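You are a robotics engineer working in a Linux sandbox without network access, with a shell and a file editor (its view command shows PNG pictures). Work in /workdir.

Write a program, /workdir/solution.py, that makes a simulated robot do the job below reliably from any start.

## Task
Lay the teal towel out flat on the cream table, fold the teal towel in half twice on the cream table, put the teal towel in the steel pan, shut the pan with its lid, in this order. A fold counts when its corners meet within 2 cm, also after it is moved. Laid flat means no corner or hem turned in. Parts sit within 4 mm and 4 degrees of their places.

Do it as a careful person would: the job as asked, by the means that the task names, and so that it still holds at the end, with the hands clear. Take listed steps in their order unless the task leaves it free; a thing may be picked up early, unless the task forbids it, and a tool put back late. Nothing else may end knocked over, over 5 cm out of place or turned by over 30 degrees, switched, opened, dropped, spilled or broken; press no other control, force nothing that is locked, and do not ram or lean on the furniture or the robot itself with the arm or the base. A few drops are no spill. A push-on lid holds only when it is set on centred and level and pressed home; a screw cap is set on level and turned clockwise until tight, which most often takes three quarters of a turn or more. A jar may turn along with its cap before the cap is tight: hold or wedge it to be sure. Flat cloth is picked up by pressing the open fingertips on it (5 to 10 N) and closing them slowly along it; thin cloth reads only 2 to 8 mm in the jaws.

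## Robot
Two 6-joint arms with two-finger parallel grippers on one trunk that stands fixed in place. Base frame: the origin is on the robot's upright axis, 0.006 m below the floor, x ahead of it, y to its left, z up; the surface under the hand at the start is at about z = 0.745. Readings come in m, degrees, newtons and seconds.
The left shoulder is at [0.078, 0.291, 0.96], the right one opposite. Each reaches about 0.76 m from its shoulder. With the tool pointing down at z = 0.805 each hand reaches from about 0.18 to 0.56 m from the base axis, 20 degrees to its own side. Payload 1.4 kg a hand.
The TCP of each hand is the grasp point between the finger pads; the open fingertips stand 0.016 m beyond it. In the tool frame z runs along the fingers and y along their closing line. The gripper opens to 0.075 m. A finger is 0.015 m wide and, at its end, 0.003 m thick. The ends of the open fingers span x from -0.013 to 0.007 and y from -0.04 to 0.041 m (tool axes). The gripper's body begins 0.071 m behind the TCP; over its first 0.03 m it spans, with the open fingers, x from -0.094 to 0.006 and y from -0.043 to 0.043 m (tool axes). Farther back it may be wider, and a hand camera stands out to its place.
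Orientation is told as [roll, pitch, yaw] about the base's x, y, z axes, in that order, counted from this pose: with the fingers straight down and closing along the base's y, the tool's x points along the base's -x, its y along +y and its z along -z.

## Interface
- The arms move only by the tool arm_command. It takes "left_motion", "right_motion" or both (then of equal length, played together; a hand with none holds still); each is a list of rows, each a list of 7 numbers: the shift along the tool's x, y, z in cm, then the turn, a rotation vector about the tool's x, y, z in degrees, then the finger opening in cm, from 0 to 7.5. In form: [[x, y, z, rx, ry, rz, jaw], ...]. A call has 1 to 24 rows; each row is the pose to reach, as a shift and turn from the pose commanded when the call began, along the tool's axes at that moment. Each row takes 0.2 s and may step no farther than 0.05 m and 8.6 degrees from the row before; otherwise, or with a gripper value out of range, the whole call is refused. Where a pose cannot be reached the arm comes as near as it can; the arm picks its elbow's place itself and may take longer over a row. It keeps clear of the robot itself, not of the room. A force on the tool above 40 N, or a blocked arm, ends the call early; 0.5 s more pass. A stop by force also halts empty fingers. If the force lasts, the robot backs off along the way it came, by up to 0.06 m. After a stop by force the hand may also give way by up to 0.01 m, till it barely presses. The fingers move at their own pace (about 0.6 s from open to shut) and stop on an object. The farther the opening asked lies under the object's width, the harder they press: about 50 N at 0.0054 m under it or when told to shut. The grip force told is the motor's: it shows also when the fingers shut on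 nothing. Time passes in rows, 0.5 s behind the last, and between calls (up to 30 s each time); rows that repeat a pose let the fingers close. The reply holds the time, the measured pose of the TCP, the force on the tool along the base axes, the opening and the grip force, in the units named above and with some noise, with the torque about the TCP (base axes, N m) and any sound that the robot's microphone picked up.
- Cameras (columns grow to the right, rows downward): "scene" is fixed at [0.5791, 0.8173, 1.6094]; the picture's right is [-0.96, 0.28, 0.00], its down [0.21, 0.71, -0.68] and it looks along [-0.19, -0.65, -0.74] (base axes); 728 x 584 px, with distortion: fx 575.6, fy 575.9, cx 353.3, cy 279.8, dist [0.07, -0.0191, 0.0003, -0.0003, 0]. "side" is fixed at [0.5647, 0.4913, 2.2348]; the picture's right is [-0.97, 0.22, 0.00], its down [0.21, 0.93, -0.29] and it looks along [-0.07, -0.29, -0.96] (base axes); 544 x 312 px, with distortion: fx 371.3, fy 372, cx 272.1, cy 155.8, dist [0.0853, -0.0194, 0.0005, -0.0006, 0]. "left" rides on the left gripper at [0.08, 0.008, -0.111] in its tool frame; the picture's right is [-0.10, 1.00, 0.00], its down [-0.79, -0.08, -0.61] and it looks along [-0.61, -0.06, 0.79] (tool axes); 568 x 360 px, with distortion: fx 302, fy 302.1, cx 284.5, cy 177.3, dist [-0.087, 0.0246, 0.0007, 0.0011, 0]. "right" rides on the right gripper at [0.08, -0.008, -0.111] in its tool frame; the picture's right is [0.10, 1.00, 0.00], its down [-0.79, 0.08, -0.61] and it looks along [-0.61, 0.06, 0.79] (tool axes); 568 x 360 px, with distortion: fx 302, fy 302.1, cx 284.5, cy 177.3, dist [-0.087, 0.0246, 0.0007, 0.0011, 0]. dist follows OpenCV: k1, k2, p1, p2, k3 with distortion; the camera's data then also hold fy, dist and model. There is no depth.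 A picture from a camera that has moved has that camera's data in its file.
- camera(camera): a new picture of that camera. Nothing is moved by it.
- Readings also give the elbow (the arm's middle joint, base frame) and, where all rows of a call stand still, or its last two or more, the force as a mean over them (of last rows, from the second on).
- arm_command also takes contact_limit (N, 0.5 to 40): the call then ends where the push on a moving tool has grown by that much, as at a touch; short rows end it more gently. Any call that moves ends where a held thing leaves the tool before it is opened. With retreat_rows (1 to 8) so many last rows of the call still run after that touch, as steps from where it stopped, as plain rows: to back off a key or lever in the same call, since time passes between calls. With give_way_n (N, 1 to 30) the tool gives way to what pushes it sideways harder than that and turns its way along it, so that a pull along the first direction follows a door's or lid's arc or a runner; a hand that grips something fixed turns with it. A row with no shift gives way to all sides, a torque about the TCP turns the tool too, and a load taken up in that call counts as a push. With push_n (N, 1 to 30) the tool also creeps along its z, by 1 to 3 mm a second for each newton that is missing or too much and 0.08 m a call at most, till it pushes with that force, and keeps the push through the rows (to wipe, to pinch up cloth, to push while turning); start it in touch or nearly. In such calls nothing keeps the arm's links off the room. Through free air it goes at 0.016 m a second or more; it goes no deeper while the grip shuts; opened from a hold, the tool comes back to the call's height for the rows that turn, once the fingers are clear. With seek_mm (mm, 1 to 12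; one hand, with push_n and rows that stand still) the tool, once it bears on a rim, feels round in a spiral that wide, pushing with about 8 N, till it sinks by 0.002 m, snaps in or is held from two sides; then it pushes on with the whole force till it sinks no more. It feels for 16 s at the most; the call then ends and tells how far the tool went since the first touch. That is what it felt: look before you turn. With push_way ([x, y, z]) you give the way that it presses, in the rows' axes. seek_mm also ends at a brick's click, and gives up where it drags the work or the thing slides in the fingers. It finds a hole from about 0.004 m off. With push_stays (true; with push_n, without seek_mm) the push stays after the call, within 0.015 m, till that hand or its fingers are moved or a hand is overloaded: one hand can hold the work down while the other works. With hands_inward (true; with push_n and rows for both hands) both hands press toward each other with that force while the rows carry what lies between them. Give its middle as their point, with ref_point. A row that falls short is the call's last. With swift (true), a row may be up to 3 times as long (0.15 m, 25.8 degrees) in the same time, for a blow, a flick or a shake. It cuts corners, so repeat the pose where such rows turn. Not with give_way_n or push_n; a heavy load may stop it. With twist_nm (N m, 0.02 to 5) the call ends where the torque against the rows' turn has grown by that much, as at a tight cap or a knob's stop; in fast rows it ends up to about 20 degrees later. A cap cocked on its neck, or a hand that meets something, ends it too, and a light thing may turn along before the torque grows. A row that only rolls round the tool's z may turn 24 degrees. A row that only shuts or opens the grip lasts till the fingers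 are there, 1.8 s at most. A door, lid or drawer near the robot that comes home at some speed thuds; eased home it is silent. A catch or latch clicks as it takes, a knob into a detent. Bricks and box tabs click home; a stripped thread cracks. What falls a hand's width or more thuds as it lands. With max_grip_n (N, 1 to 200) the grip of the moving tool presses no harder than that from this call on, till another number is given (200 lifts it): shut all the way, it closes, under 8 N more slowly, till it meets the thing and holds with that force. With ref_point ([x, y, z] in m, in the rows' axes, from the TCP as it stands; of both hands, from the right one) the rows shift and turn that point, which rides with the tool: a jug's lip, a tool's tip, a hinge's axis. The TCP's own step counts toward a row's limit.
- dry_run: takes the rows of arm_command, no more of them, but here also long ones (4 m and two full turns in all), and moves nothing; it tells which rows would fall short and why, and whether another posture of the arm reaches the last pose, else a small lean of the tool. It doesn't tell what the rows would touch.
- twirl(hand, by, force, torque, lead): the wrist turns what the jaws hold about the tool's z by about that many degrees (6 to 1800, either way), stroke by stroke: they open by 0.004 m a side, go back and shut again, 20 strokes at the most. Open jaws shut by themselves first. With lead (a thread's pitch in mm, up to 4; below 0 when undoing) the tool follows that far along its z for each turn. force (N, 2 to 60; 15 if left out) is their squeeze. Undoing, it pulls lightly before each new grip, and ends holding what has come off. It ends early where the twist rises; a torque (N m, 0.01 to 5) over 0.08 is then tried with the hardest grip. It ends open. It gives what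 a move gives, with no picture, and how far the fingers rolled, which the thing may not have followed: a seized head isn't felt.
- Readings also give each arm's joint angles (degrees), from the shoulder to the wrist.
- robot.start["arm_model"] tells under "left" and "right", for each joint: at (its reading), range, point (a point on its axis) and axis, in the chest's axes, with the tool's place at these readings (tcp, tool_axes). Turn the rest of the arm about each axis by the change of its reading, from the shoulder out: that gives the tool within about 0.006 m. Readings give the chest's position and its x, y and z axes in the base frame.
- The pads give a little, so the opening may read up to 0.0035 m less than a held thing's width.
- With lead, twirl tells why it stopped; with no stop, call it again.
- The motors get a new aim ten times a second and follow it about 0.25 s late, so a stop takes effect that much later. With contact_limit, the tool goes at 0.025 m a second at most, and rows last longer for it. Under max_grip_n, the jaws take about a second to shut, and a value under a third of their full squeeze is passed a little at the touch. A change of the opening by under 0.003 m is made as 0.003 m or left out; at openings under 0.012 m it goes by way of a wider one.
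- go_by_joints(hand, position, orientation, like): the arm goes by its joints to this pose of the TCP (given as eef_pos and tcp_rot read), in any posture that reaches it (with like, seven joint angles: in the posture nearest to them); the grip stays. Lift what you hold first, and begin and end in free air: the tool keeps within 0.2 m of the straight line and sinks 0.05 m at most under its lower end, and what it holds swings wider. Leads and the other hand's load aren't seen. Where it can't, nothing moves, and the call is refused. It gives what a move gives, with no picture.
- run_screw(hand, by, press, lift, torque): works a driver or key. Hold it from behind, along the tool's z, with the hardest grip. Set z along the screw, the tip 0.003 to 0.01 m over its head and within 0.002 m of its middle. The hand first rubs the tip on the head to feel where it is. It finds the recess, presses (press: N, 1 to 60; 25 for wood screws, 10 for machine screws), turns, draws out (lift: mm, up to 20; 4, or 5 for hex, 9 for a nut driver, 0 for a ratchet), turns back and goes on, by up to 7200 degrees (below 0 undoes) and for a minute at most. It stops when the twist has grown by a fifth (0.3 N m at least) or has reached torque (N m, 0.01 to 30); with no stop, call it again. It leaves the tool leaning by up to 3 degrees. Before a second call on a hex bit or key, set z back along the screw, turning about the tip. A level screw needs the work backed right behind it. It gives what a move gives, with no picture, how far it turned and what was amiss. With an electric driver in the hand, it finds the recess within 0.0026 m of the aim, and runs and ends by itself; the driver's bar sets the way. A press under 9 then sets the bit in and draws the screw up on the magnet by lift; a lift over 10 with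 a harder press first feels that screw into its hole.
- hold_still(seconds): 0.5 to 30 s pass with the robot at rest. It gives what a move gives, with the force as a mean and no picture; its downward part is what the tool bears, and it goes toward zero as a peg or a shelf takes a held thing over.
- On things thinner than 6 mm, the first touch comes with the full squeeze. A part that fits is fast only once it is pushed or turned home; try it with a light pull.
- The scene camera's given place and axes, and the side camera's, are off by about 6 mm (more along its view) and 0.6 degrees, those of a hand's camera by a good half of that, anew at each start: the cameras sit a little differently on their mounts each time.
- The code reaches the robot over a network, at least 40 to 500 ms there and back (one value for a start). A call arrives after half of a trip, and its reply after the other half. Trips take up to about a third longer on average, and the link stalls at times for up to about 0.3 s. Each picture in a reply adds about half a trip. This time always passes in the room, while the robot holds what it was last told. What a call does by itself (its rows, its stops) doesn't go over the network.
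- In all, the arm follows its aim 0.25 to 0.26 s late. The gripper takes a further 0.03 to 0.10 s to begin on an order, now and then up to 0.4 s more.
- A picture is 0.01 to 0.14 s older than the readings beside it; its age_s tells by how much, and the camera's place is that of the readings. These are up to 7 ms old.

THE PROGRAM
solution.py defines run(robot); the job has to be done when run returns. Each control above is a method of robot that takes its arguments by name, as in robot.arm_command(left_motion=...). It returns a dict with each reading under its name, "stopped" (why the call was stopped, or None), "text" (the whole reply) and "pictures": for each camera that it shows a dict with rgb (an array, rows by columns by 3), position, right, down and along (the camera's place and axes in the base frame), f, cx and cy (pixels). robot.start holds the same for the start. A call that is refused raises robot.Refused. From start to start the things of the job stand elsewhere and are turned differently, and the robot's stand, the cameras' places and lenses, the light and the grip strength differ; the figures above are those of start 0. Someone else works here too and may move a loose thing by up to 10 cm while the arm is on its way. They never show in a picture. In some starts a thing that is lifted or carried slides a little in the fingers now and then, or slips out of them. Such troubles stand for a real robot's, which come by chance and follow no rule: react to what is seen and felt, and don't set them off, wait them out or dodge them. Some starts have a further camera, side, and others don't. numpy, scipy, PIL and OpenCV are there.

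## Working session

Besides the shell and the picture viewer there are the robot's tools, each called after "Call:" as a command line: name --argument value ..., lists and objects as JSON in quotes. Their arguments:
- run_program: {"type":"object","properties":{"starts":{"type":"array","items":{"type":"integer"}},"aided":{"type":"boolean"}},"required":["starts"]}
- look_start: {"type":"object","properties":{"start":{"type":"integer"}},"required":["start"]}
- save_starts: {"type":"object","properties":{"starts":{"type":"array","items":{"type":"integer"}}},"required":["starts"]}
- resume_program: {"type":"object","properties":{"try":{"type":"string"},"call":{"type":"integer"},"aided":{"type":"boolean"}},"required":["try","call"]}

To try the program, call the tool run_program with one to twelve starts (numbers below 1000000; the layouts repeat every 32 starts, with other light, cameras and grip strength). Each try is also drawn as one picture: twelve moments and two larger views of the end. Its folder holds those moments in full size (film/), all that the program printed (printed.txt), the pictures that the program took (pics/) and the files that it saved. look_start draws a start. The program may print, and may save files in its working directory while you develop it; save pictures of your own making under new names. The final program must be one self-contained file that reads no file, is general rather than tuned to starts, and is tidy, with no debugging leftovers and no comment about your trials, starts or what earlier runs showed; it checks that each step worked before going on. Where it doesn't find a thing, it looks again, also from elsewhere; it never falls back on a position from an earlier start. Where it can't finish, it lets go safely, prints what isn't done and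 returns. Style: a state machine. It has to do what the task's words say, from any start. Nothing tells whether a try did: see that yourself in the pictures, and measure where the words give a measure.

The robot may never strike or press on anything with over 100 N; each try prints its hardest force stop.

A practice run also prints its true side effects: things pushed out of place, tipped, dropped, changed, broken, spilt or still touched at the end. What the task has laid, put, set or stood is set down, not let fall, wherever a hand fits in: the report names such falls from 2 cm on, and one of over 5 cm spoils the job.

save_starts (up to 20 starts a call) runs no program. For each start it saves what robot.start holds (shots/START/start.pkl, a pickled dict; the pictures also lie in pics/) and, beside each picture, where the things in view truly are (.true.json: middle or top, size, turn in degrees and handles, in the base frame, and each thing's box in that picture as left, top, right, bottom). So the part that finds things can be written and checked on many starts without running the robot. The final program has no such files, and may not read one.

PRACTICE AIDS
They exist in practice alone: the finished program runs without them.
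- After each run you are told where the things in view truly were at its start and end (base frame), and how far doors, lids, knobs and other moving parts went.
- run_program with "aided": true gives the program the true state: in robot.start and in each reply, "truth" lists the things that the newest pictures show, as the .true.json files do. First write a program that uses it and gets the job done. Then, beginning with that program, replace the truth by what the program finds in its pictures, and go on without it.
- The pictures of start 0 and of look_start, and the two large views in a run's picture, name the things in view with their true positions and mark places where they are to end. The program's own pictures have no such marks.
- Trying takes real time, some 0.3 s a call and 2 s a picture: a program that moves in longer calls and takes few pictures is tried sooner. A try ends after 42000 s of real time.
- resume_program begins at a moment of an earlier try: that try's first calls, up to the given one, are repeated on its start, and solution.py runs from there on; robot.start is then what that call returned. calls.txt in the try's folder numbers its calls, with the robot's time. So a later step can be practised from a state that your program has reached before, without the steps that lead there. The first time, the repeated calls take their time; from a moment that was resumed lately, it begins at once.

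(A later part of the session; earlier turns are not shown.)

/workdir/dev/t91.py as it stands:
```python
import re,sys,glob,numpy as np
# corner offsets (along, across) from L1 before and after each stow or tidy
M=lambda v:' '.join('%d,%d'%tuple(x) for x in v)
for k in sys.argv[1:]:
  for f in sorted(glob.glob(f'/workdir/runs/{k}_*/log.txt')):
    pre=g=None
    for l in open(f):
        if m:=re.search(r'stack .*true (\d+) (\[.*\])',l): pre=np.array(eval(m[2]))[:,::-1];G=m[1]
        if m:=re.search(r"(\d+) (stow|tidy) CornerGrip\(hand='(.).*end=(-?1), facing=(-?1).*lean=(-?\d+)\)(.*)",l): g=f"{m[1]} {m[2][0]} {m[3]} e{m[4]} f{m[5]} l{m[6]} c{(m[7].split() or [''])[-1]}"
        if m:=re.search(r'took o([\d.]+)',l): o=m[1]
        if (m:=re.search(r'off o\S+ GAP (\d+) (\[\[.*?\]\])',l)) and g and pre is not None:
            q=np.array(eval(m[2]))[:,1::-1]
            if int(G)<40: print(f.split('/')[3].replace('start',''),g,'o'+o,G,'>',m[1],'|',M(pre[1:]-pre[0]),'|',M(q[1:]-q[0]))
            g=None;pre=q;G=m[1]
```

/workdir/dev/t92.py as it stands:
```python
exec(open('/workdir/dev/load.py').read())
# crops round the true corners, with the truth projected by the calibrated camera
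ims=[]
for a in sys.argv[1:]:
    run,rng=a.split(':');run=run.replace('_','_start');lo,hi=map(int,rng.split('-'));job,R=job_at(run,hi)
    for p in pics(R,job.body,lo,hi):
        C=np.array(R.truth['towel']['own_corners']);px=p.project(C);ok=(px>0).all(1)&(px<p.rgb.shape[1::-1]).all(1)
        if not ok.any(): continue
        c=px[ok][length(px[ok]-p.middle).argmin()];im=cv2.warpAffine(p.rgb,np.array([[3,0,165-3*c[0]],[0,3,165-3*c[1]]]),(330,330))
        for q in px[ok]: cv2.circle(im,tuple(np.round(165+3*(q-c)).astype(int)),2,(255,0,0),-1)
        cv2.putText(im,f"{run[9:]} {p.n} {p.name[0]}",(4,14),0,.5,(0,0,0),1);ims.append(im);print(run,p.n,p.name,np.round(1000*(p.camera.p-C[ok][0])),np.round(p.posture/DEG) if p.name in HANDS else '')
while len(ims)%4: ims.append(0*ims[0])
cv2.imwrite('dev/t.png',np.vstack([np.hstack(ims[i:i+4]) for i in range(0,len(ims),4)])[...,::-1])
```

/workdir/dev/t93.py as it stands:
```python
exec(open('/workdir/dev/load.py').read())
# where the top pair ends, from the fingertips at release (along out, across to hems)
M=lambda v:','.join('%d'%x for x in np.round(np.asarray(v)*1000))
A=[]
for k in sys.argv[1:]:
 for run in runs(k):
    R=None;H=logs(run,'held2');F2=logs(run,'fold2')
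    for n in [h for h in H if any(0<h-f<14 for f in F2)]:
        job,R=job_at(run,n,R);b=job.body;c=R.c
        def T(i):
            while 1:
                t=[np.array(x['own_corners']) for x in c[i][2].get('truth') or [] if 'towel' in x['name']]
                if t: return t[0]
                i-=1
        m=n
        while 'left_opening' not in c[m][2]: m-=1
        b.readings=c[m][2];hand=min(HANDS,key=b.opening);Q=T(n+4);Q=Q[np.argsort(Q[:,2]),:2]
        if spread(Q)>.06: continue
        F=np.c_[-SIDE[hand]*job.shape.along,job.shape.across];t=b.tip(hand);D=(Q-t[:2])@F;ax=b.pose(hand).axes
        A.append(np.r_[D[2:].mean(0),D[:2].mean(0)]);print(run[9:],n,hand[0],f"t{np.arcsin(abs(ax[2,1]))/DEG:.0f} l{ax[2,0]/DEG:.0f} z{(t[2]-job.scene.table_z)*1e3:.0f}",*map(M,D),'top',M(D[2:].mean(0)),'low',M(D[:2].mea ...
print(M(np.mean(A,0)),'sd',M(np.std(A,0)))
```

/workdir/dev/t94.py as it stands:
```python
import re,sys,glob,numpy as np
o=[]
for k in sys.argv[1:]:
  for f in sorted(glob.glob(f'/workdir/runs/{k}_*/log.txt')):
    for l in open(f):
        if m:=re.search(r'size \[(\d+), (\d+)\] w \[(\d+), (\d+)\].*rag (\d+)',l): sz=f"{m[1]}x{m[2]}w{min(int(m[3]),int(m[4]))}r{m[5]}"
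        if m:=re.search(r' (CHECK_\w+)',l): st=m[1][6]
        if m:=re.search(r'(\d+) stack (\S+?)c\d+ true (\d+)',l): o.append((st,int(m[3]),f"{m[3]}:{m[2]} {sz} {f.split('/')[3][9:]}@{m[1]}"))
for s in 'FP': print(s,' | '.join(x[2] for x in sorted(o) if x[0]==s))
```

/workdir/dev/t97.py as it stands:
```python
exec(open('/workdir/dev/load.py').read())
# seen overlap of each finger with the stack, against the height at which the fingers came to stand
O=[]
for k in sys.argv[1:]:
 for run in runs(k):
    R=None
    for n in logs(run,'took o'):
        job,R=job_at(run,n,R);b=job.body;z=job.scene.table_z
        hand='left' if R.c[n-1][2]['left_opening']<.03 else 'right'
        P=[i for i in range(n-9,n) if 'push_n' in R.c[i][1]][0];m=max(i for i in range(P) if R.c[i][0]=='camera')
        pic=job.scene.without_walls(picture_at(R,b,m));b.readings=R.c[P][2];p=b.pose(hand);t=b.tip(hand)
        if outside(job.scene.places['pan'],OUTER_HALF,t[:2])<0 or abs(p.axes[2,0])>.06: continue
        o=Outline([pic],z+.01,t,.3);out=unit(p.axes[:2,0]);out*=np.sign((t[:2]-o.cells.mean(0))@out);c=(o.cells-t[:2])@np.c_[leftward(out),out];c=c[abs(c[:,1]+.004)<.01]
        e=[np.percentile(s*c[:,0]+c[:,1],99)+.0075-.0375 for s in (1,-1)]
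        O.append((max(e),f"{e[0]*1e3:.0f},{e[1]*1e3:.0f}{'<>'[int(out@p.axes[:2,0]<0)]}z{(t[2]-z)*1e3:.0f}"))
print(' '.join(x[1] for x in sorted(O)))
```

```bash
cd /workdir; python dev/brief.py 113 | cut -c1-700; python dev/t90.py 113 | sed 's/  */ /g; s/, /,/g'; python dev/t91.py 113; python dev/t94.py 113; python dev/t97.py 113
```

```text
113_65 387 L 4,-4 -4,8 > 19,-6 -4,8 -20,5 G 21
113_66 206 L 1,8 0,9 > 10,8 1,8 -12,4 G 14
113_66 477 L 2,-4 -1,2 > 16,-4 -1,3 -19,8 G 21
113_67 725 L -5,-1 0,6 > 9,3 -1,5 -30,5 G 30
113_68 214 L 2,1 -2,9 > 17,4 -2,10 -26,1 G 26
113_69 294 L -4,9 6,-5 > 10,9 5,-4 -11,-6 G 16
113_70 279 L 5,-6 -7,10 > 14,-5 -7,9 -22,6 G 23
113_71 649 L 3,-5 1,6 > 16,-5 1,7 -18,7 G 19
113_75 265 L 3,-4 -1,11 > 14,2 -1,10 -22,5 G 23
113_75 594 L 1,-4 -5,6 > 18,-4 -5,6 -15,2 G 18
113_76 332 L 2,3 1,-4 > 13,3 0,-2 -20,-8 G 22
113_76 594 L 6,7 -4,2 > 10,2 -2,2 -14,-2 G 14
113_77 223 R -1,10 3,1 > 13,9 2,1 -11,-4 G 16
13 1,1,-1,5,14,1,-1,5,-18,2 sd 3,6,3,5,3,5,3,4,6,5
113_65 432 t l e-1 f1 l0 c o11.7 21 > 16 | -4,8 -1,-1 -20,4 | -2,8 2,-4 -13,0
113_65 464 t l e-1 f1 l0 c o10.3 16 > 15 | -2,8 3,-4 -12,-1 | 0,3 6,-7 -9,-7
113_65 499 s r e-1 f-1 l0 c0 o18.9 15 > 17 | 0,2 7,-8 -9,-8 | 2,3 5,-8 -10,-8
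113_66 276 s r e-1 f-1 l-5 c5 o12.5 15 > 18 | 2,10 -3,13 -12,4 | 4,-14 3,2 -7,0
113_66 522 t l e-1 f1 l0 c o9.6 21 > 16 | -2,4 -4,5 -20,8 | 0,2 0,-1 -15,4
113_66 575 s r e-1 f1 l0 c20 o12.5 16 > 17 | 0,2 1,-1 -15,3 | 1,0 1,-7 -14,-6
113_69 360 s r e-1 f-1 l0 c0 o12.0 15 > 14 | 6,-4 0,3 -9,-7 | -3,13 -6,11 -12,4
113_70 323 t l e-1 f1 l0 c o11.9 23 > 14 | -8,9 -9,1 -23,6 | -3,6 -2,-7 -14,-2
113_70 376 s r e-1 f-1 l-15 c20 o10.1 15 > 14 | -2,6 0,-7 -13,-4 | -3,4 -4,-1 -10,-7
113_71 695 t r e-1 f-1 l0 c o15.1 19 > 20 | 1,7 -2,2 -18,7 | -1,7 -19,7 -3,1
113_75 310 t l e-1 f1 l5 c o10.9 23 > 20 | 0,10 -7,7 -21,6 | -4,13 -8,7 -19,8
113_75 342 t r e-1 f1 l0 c o14.3 20 > 14 | -4,12 -8,6 -19,6 | 5,3 5,-6 -6,-5
113_75 375 s r e-1 f-1 l0 c0 o18.9 14 > 16 | 4,4 4,-5 -7,-5 | -6,13 -8,11 -14,8
113_75 642 s r e-1 f-1 l0 c0 o13.8 18 > 12 | -4,6 3,-2 -15,2 | -2,0 1,5 -11,3
113_76 662 s r e-1 f-1 l-10 c10 o11.0 15 > 23 | -2,2 -4,0 -14,-1 | -8,11 -13,19 -14,10
113_77 268 t r e1 f1 l0 c o10.3 16 > 16 | 2,2 2,6 -11,-4 | 1,2 1,7 -10,-4
113_77 300 s r e1 f1 l0 c20 o9.4 16 > 21 | 2,2 2,7 -10,-5 | 10,-6 5,1 -3,-18
F 14:13n8l7 155x228w135r10 70@353 | 14:14n3l2 151x242w141r12 76@640 | 14:15n6l16 155x234w143r8 66@253 | 14:18n4l4 152x225w140r7 75@373 | 15:13n6l7 156x228w141r9 70@374 | 15:15n2l4 153x239w141r10 76@660 | 15:15n6l4 151x237w140r6 69@358 | 15:16n2l13 151x232w131r10 65@497 | 15:16n5l14 156x232w144r7 66@274 | 16:16n0l7 153x228w142r9 77@298 | 16:16n3l0 152x228w141r6 66@573 | 16:17n2l2 153x227w139r8 66@553 | 16:17n7l2 152x226w144r5 69@338 | 16:19n0l6 151x229w142r12 77@268 | 16:19n9l9 152x233w138r9 65@464 | 18:18n9l8 150x230w140r9 75@640 | 19:18n1l10 150x236w140r7 71@695 | 20:21n12l13 151x226w142r6 75@342 | 20:31n7l7 153x224w132r13 71@727 | 21:20n9l9 151x240w138r8 65@432 | 21:22n9l2 152x230w143r5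 66@522 | 23:20n12l10 153x226w143r6 75@310 | 23:23n12l12 154x236w141r14 70@323
P 12:27n0l- 157x236w137r11 75@676 | 14:22n4l- 155x223w146r6 70@410 | 16:29n13l- 153x226w132r11 75@410 | 17:20n0l- 151x230w141r7 66@613 | 17:25n0l- 153x234w143r7 65@537 | 18:26n13l- 153x225w127r10 66@311 | 21:20n10l- 155x238w143r10 77@336 | 23:26n15l- 156x230w139r12 76@697
-3,-3>z-2 -3,-3>z6 -3,-2<z1 -2,-5>z1 -2,-4>z6 -4,-2<z5 -5,-2>z2 -3,-2>z4 -5,-2<z3 -1,-2>z-2 -3,-1>z3 -5,-1<z5 -4,-1<z1Traceback (most recent call last):
  File "/workdir/dev/brief.py", line 12, in <module>
    elif ' fold2 ' in l:o[-1]+='d'+l.split('depth ')[1].split()[0]
                                   ~~~~~~~~~~~~~~~~~^^^
IndexError: list index out of range
```

```bash
cd /workdir
sed -i "s/l.split('depth ')\[1\].split()\[0\]/l.split('shift ')[1].split(' open')[0].replace(' ','')/" dev/brief.py; python dev/brief.py 113 | cut -c1-600; python dev/t93.py 113
```

```text
65: cal cs cs I(0.28) G t t S.52 flap L@165 !166:guide cs I(0.36) G t t S.49 flap L@279.35 I(0.96) hem L@333.38 I(1.0) F1@349 I(8,-4) F2@387<5,3>o4.4<10,11>d[0,1] I(21) cf<20n9l9c0/21> tidyo11.7(18)(16) I(16) cf<19n9l9c0/16> tidyo10.3(17)(15) I(15) cf<16n2l13c0/15> stow@497o18.9(24)(17) cp(17)<25n0l-c0/17> I(17)
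66: cal cs cs I(0.26) G t t S.51 flap L@153.38 I(1.0) F1@170 I(9,8) F2@206<2,13>o3.8<1,9>d[0,3] I(14) cf<15n6l16c0/14> stow@253 drag(15) I(15) cf<16n5l14c0/15> stow@274o12.5(17)(18) cp(18)<26n13l-c0/18> I(18) G t t S.46 flap L@424.38 I(1.0) F1@441 I(-4,2) F2@477<4,1>o3.8<2,1>d[-2,2] I(21) cf<22n9l2c0/21> tidyo9.6(18)(16) I(16) cf<17n2l2c0/16> stow@553 drag(16) I(16) cf<16n3l0c0/16> stow@573o12.5(16)(17) cp(17)<20n0l-c0/17> I(17)
67: cal cs cs I(0.24) G t t S.38 h t t S.48 flap L@233.39 I(1.0) F1@258 I(-9,6) F2@297<1,5>o3.6<1,2>d[5,-2] I(0.35) G t t S.45 h t S.45 h t S.45 h t S.39 !529:stretch cs I(0.26) G t t S.51 flap L@649.35 I(0.92) sm I(1.0) F1@685 I(-1,6) F2@725<1,4>o4.0<3,No>d[3,1] I(30)
68: cal cs cs I(0.28) G t t S.48 flap L@161.37 I(1.0) F1@177 I(9,1) F2@214<2,2>o4.0<11,No>d[-3,-4] I(26) G t t S.53 flap !334:corner cs I(0.29) G t S.51 flap L@432.35 I(0.93) sm I(1.0) F1@456 I(-4,9) F2@492<1,1>o4.1<10,No>d[-5,-3] I(0.3)
69: cal cs cs I(0.26) G t t S.45 h t S.47 flap L@185.33 I(0.96) sm I(0.97) hem L@236.34 I(1.0) sm I(1.0) F1@259 I(-5,9) F2@294<12,11>o4.1<2,3>d[8,-9] I(16) cf<17n7l2c0/16> stow@338 drag(15) I(15) cf<15n6l4c0/15> stow@358o12.0(16)(14) cp(14) I(14) G t t S.42 h t S.37 h t S.37 h t S.45 !589:stretch cs I(0,-41)
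70: cal cs cs I(0.26) G t t S.49 flap L@176.35 I(0.93) sm I(0.95) hem L@228.36 I(0.99) F1@243 I(10,-6) F2@279<6,4>o4.1<14,12>d[3,2] I(23) cf<23n12l12c0/23> tidyo11.9(20)(14) I(14) cf<13n8l7c0/14> stow@353 drag(15) I(15) cf<13n6l7c0/15> stow@374o10.1(14)(14) cp(14)<22n4l-c0/14> I(14) G t t S.41 h t S.46 flap L@564.36 I(0.87) hem L@604.38 I(1.0) F1@620 I(-3,7) F2@657<5,0>o4.1<9,7>d[3,3] I(0.31)
71: cal cs !44:grasp cs cs I(0.29) G t t S.41 h t S.50 flap L@204.35 I(0.85) hem L@242.37 I(0.9) G t S.49 flap L@330.36 I(0.98) hem L@371 !372:guide cs I(0.29) G t t t t S.51 flap L@587.37 I(0.99) sm I(1.0) F1@613 I(-5,6) F2@649<4,0>o4.1<2,7>d[0,0] I(19) cf<18n1l10c0/19> tidyo15.1(15)(20) I(20) cf<31n7l7c0/20> I(20)
72: cal cs cs I(0.25) G t S.45 h t S.49 flap L@162 !163:guide cs I(0.28) G t t S.42 h t S.48 flap L@321.35 I(0.84) hem L@357.36 I(0.95) sm I(1.0) F1@382 I(-3,9) F2@419<2,8>o4.1<4,3>d[-1,-1] I(0.29) G t t S.52 flap L@578.40 !587:guide cs I(0.3)
74: cal cs !42:guide cs cs I(0.25) G t t S.49 flap L@166.35 I(0.99) F1@181 I(-12,-10) F2@216<12,11>o3.5<13,12>d[2,-4] I(0.3) G t t S.47 flap L@345.34 I(0.88) hem L@382.34 I(0.89) G t t S.42 h t S.44 h t S.45 h t S.51 flap L@642.38 I(1.0) F1@659
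75: cal cs cs I(0.26) G t t S.51 flap L@149.37 I(0.89) sm I(0.97) hem L@212.38 I(1.0) F1@228 I(-4,11) F2@265<6,4>o4.1<0,11>d[-2,0] I(23) cf<20n12l10c0/23> tidyo10.9(26)(20) I(20) cf<21n12l13c0/20> tidyo14.3(19)(14) I(14) cf<18n4l4c0/14> stow@373o18.9(18)(16) cp(16)<29n13l-c0/16> I(16) G t t S.51 flap L@534.36 I(0.97) sm I(1.0) F1@559 I(6,-4) F2@594<5,1>o3.6<6,7>d[-2,-2] I(18) cf<18n9l8c0/18> stow@640o13.8(18)(12) cp(12)<27n0l-c0/12> I(12)
76: cal cs cs I(0.28) G t t S.42 h t S.44 h t S.49 flap L@264.38 I(0.99) sm I(1.0) F1@295 I(-4,3) F2@332<1,3>o4.0<1,1>d[1,-3] I(22) G t t S.47 flap L@460.34 I(0.97) sm I(1.0) hem L@529.37 I(0.99) sm I(1.0) F1@558 I(2,7) F2@594<1,9>o3.8<6,1>d[2,-2] I(14) cf<14n3l2c0/14> stow@640 drag(15) I(15) cf<15n2l4c0/15> stow@660o11.0(21)(23) cp(23)<26n15l-c0/23> I(23)
77: cal cs cs I(0.26) G t t S.50 flap L@172.36 I(1.0) F1@187 I(10,1) F2@223<4,11>o4.3<4,2>d[4,-4] I(16) cf<19n0l6c0/16> tidyo10.3(23)(16) I(16) cf<16n0l7c0/16> stow@298o9.4(16)(21) cp(21)<20n10l-c0/21> I(21) G t t S.51 flap L@460 !461:guide cs I(0.34) G t t S.37 h t S.41 h t S.44 h t S.44 !650:stretch cs I(0.42)
65 415 l t19 l-3 z26 28,41 23,49 27,40 7,45 top 17,42 low 25,45
66 236 l t29 l-3 z27 23,32 24,40 21,44 11,36 top 16,40 low 23,36
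66 506 l t31 l-0 z29 24,39 23,42 21,43 5,47 top 13,45 low 24,40
67 749 l t40 l-2 z21 32,40 32,45 12,48 3,45 top 7,47 low 32,43
68 239 l t41 l-1 z25 24,41 22,51 15,46 -2,42 top 7,44 low 23,46
69 322 l t20 l-0 z26 16,43 21,39 15,46 5,37 top 10,41 low 19,41
70 307 l t36 l0 z26 29,44 22,53 21,45 7,49 top 14,47 low 25,48
71 678 l t19 l-8 z26 17,40 18,47 15,42 -1,46 top 7,44 low 18,43
75 294 l t19 l-8 z26 19,35 18,45 11,42 -3,40 top 4,41 low 19,40
75 624 l t14 l-14 z25 11,43 6,49 14,41 -4,45 top 5,43 low 8,46
76 361 l t40 l-2 z29 27,47 27,45 20,42 7,39 top 14,40 low 27,46
76 623 l t39 l-3 z25 20,42 18,44 16,42 6,40 top 11,41 low 19,43
77 252 r t36 l-0 z26 18,38 20,39 20,43 7,34 top 14,39 low 19,39
11,43,22,43 sd 4,2,6,3
```

```bash
cd /workdir && python dev/t92.py 113_75:671-676 113_70:405-410 113_75:405-410 113_66:608-613 113_65:532-537 113_66:306-311 113_77:331-336 113_76:692-697 | cut -c1-60 | head -6; python - <<'E'
import cv2,numpy as np
im=cv2.imread('/workdir/dev/t.png');T=[im[r+55:r+275,c+55:c+275] for r in range(0,im.shape[0],330) for c in range(0,1320,330)]
cv2.imwrite('/workdir/dev/t.png',np.vstack([np.hstack(T[i:i+6]) for i in range(0,len(T)//6*6,6)]))
E
```

```text
113_start75 672 right [-15.  79. 232.] [-18.  29.  96.  80. 
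113_start75 674 right [-38. -14. 242.] [-20.  30.  95.  80. 
113_start75 676 right [-91.  33. 230.] [-23.  14. 113.  67. 
113_start70 406 right [ 16.  84. 255.] [-13.  30.  90.  70. 
113_start70 408 right [-27.   4. 264.] [-22.  36.  85.  74. 
113_start70 410 right [-27.  60. 259.] [-14.  30.  91.  69. 
```

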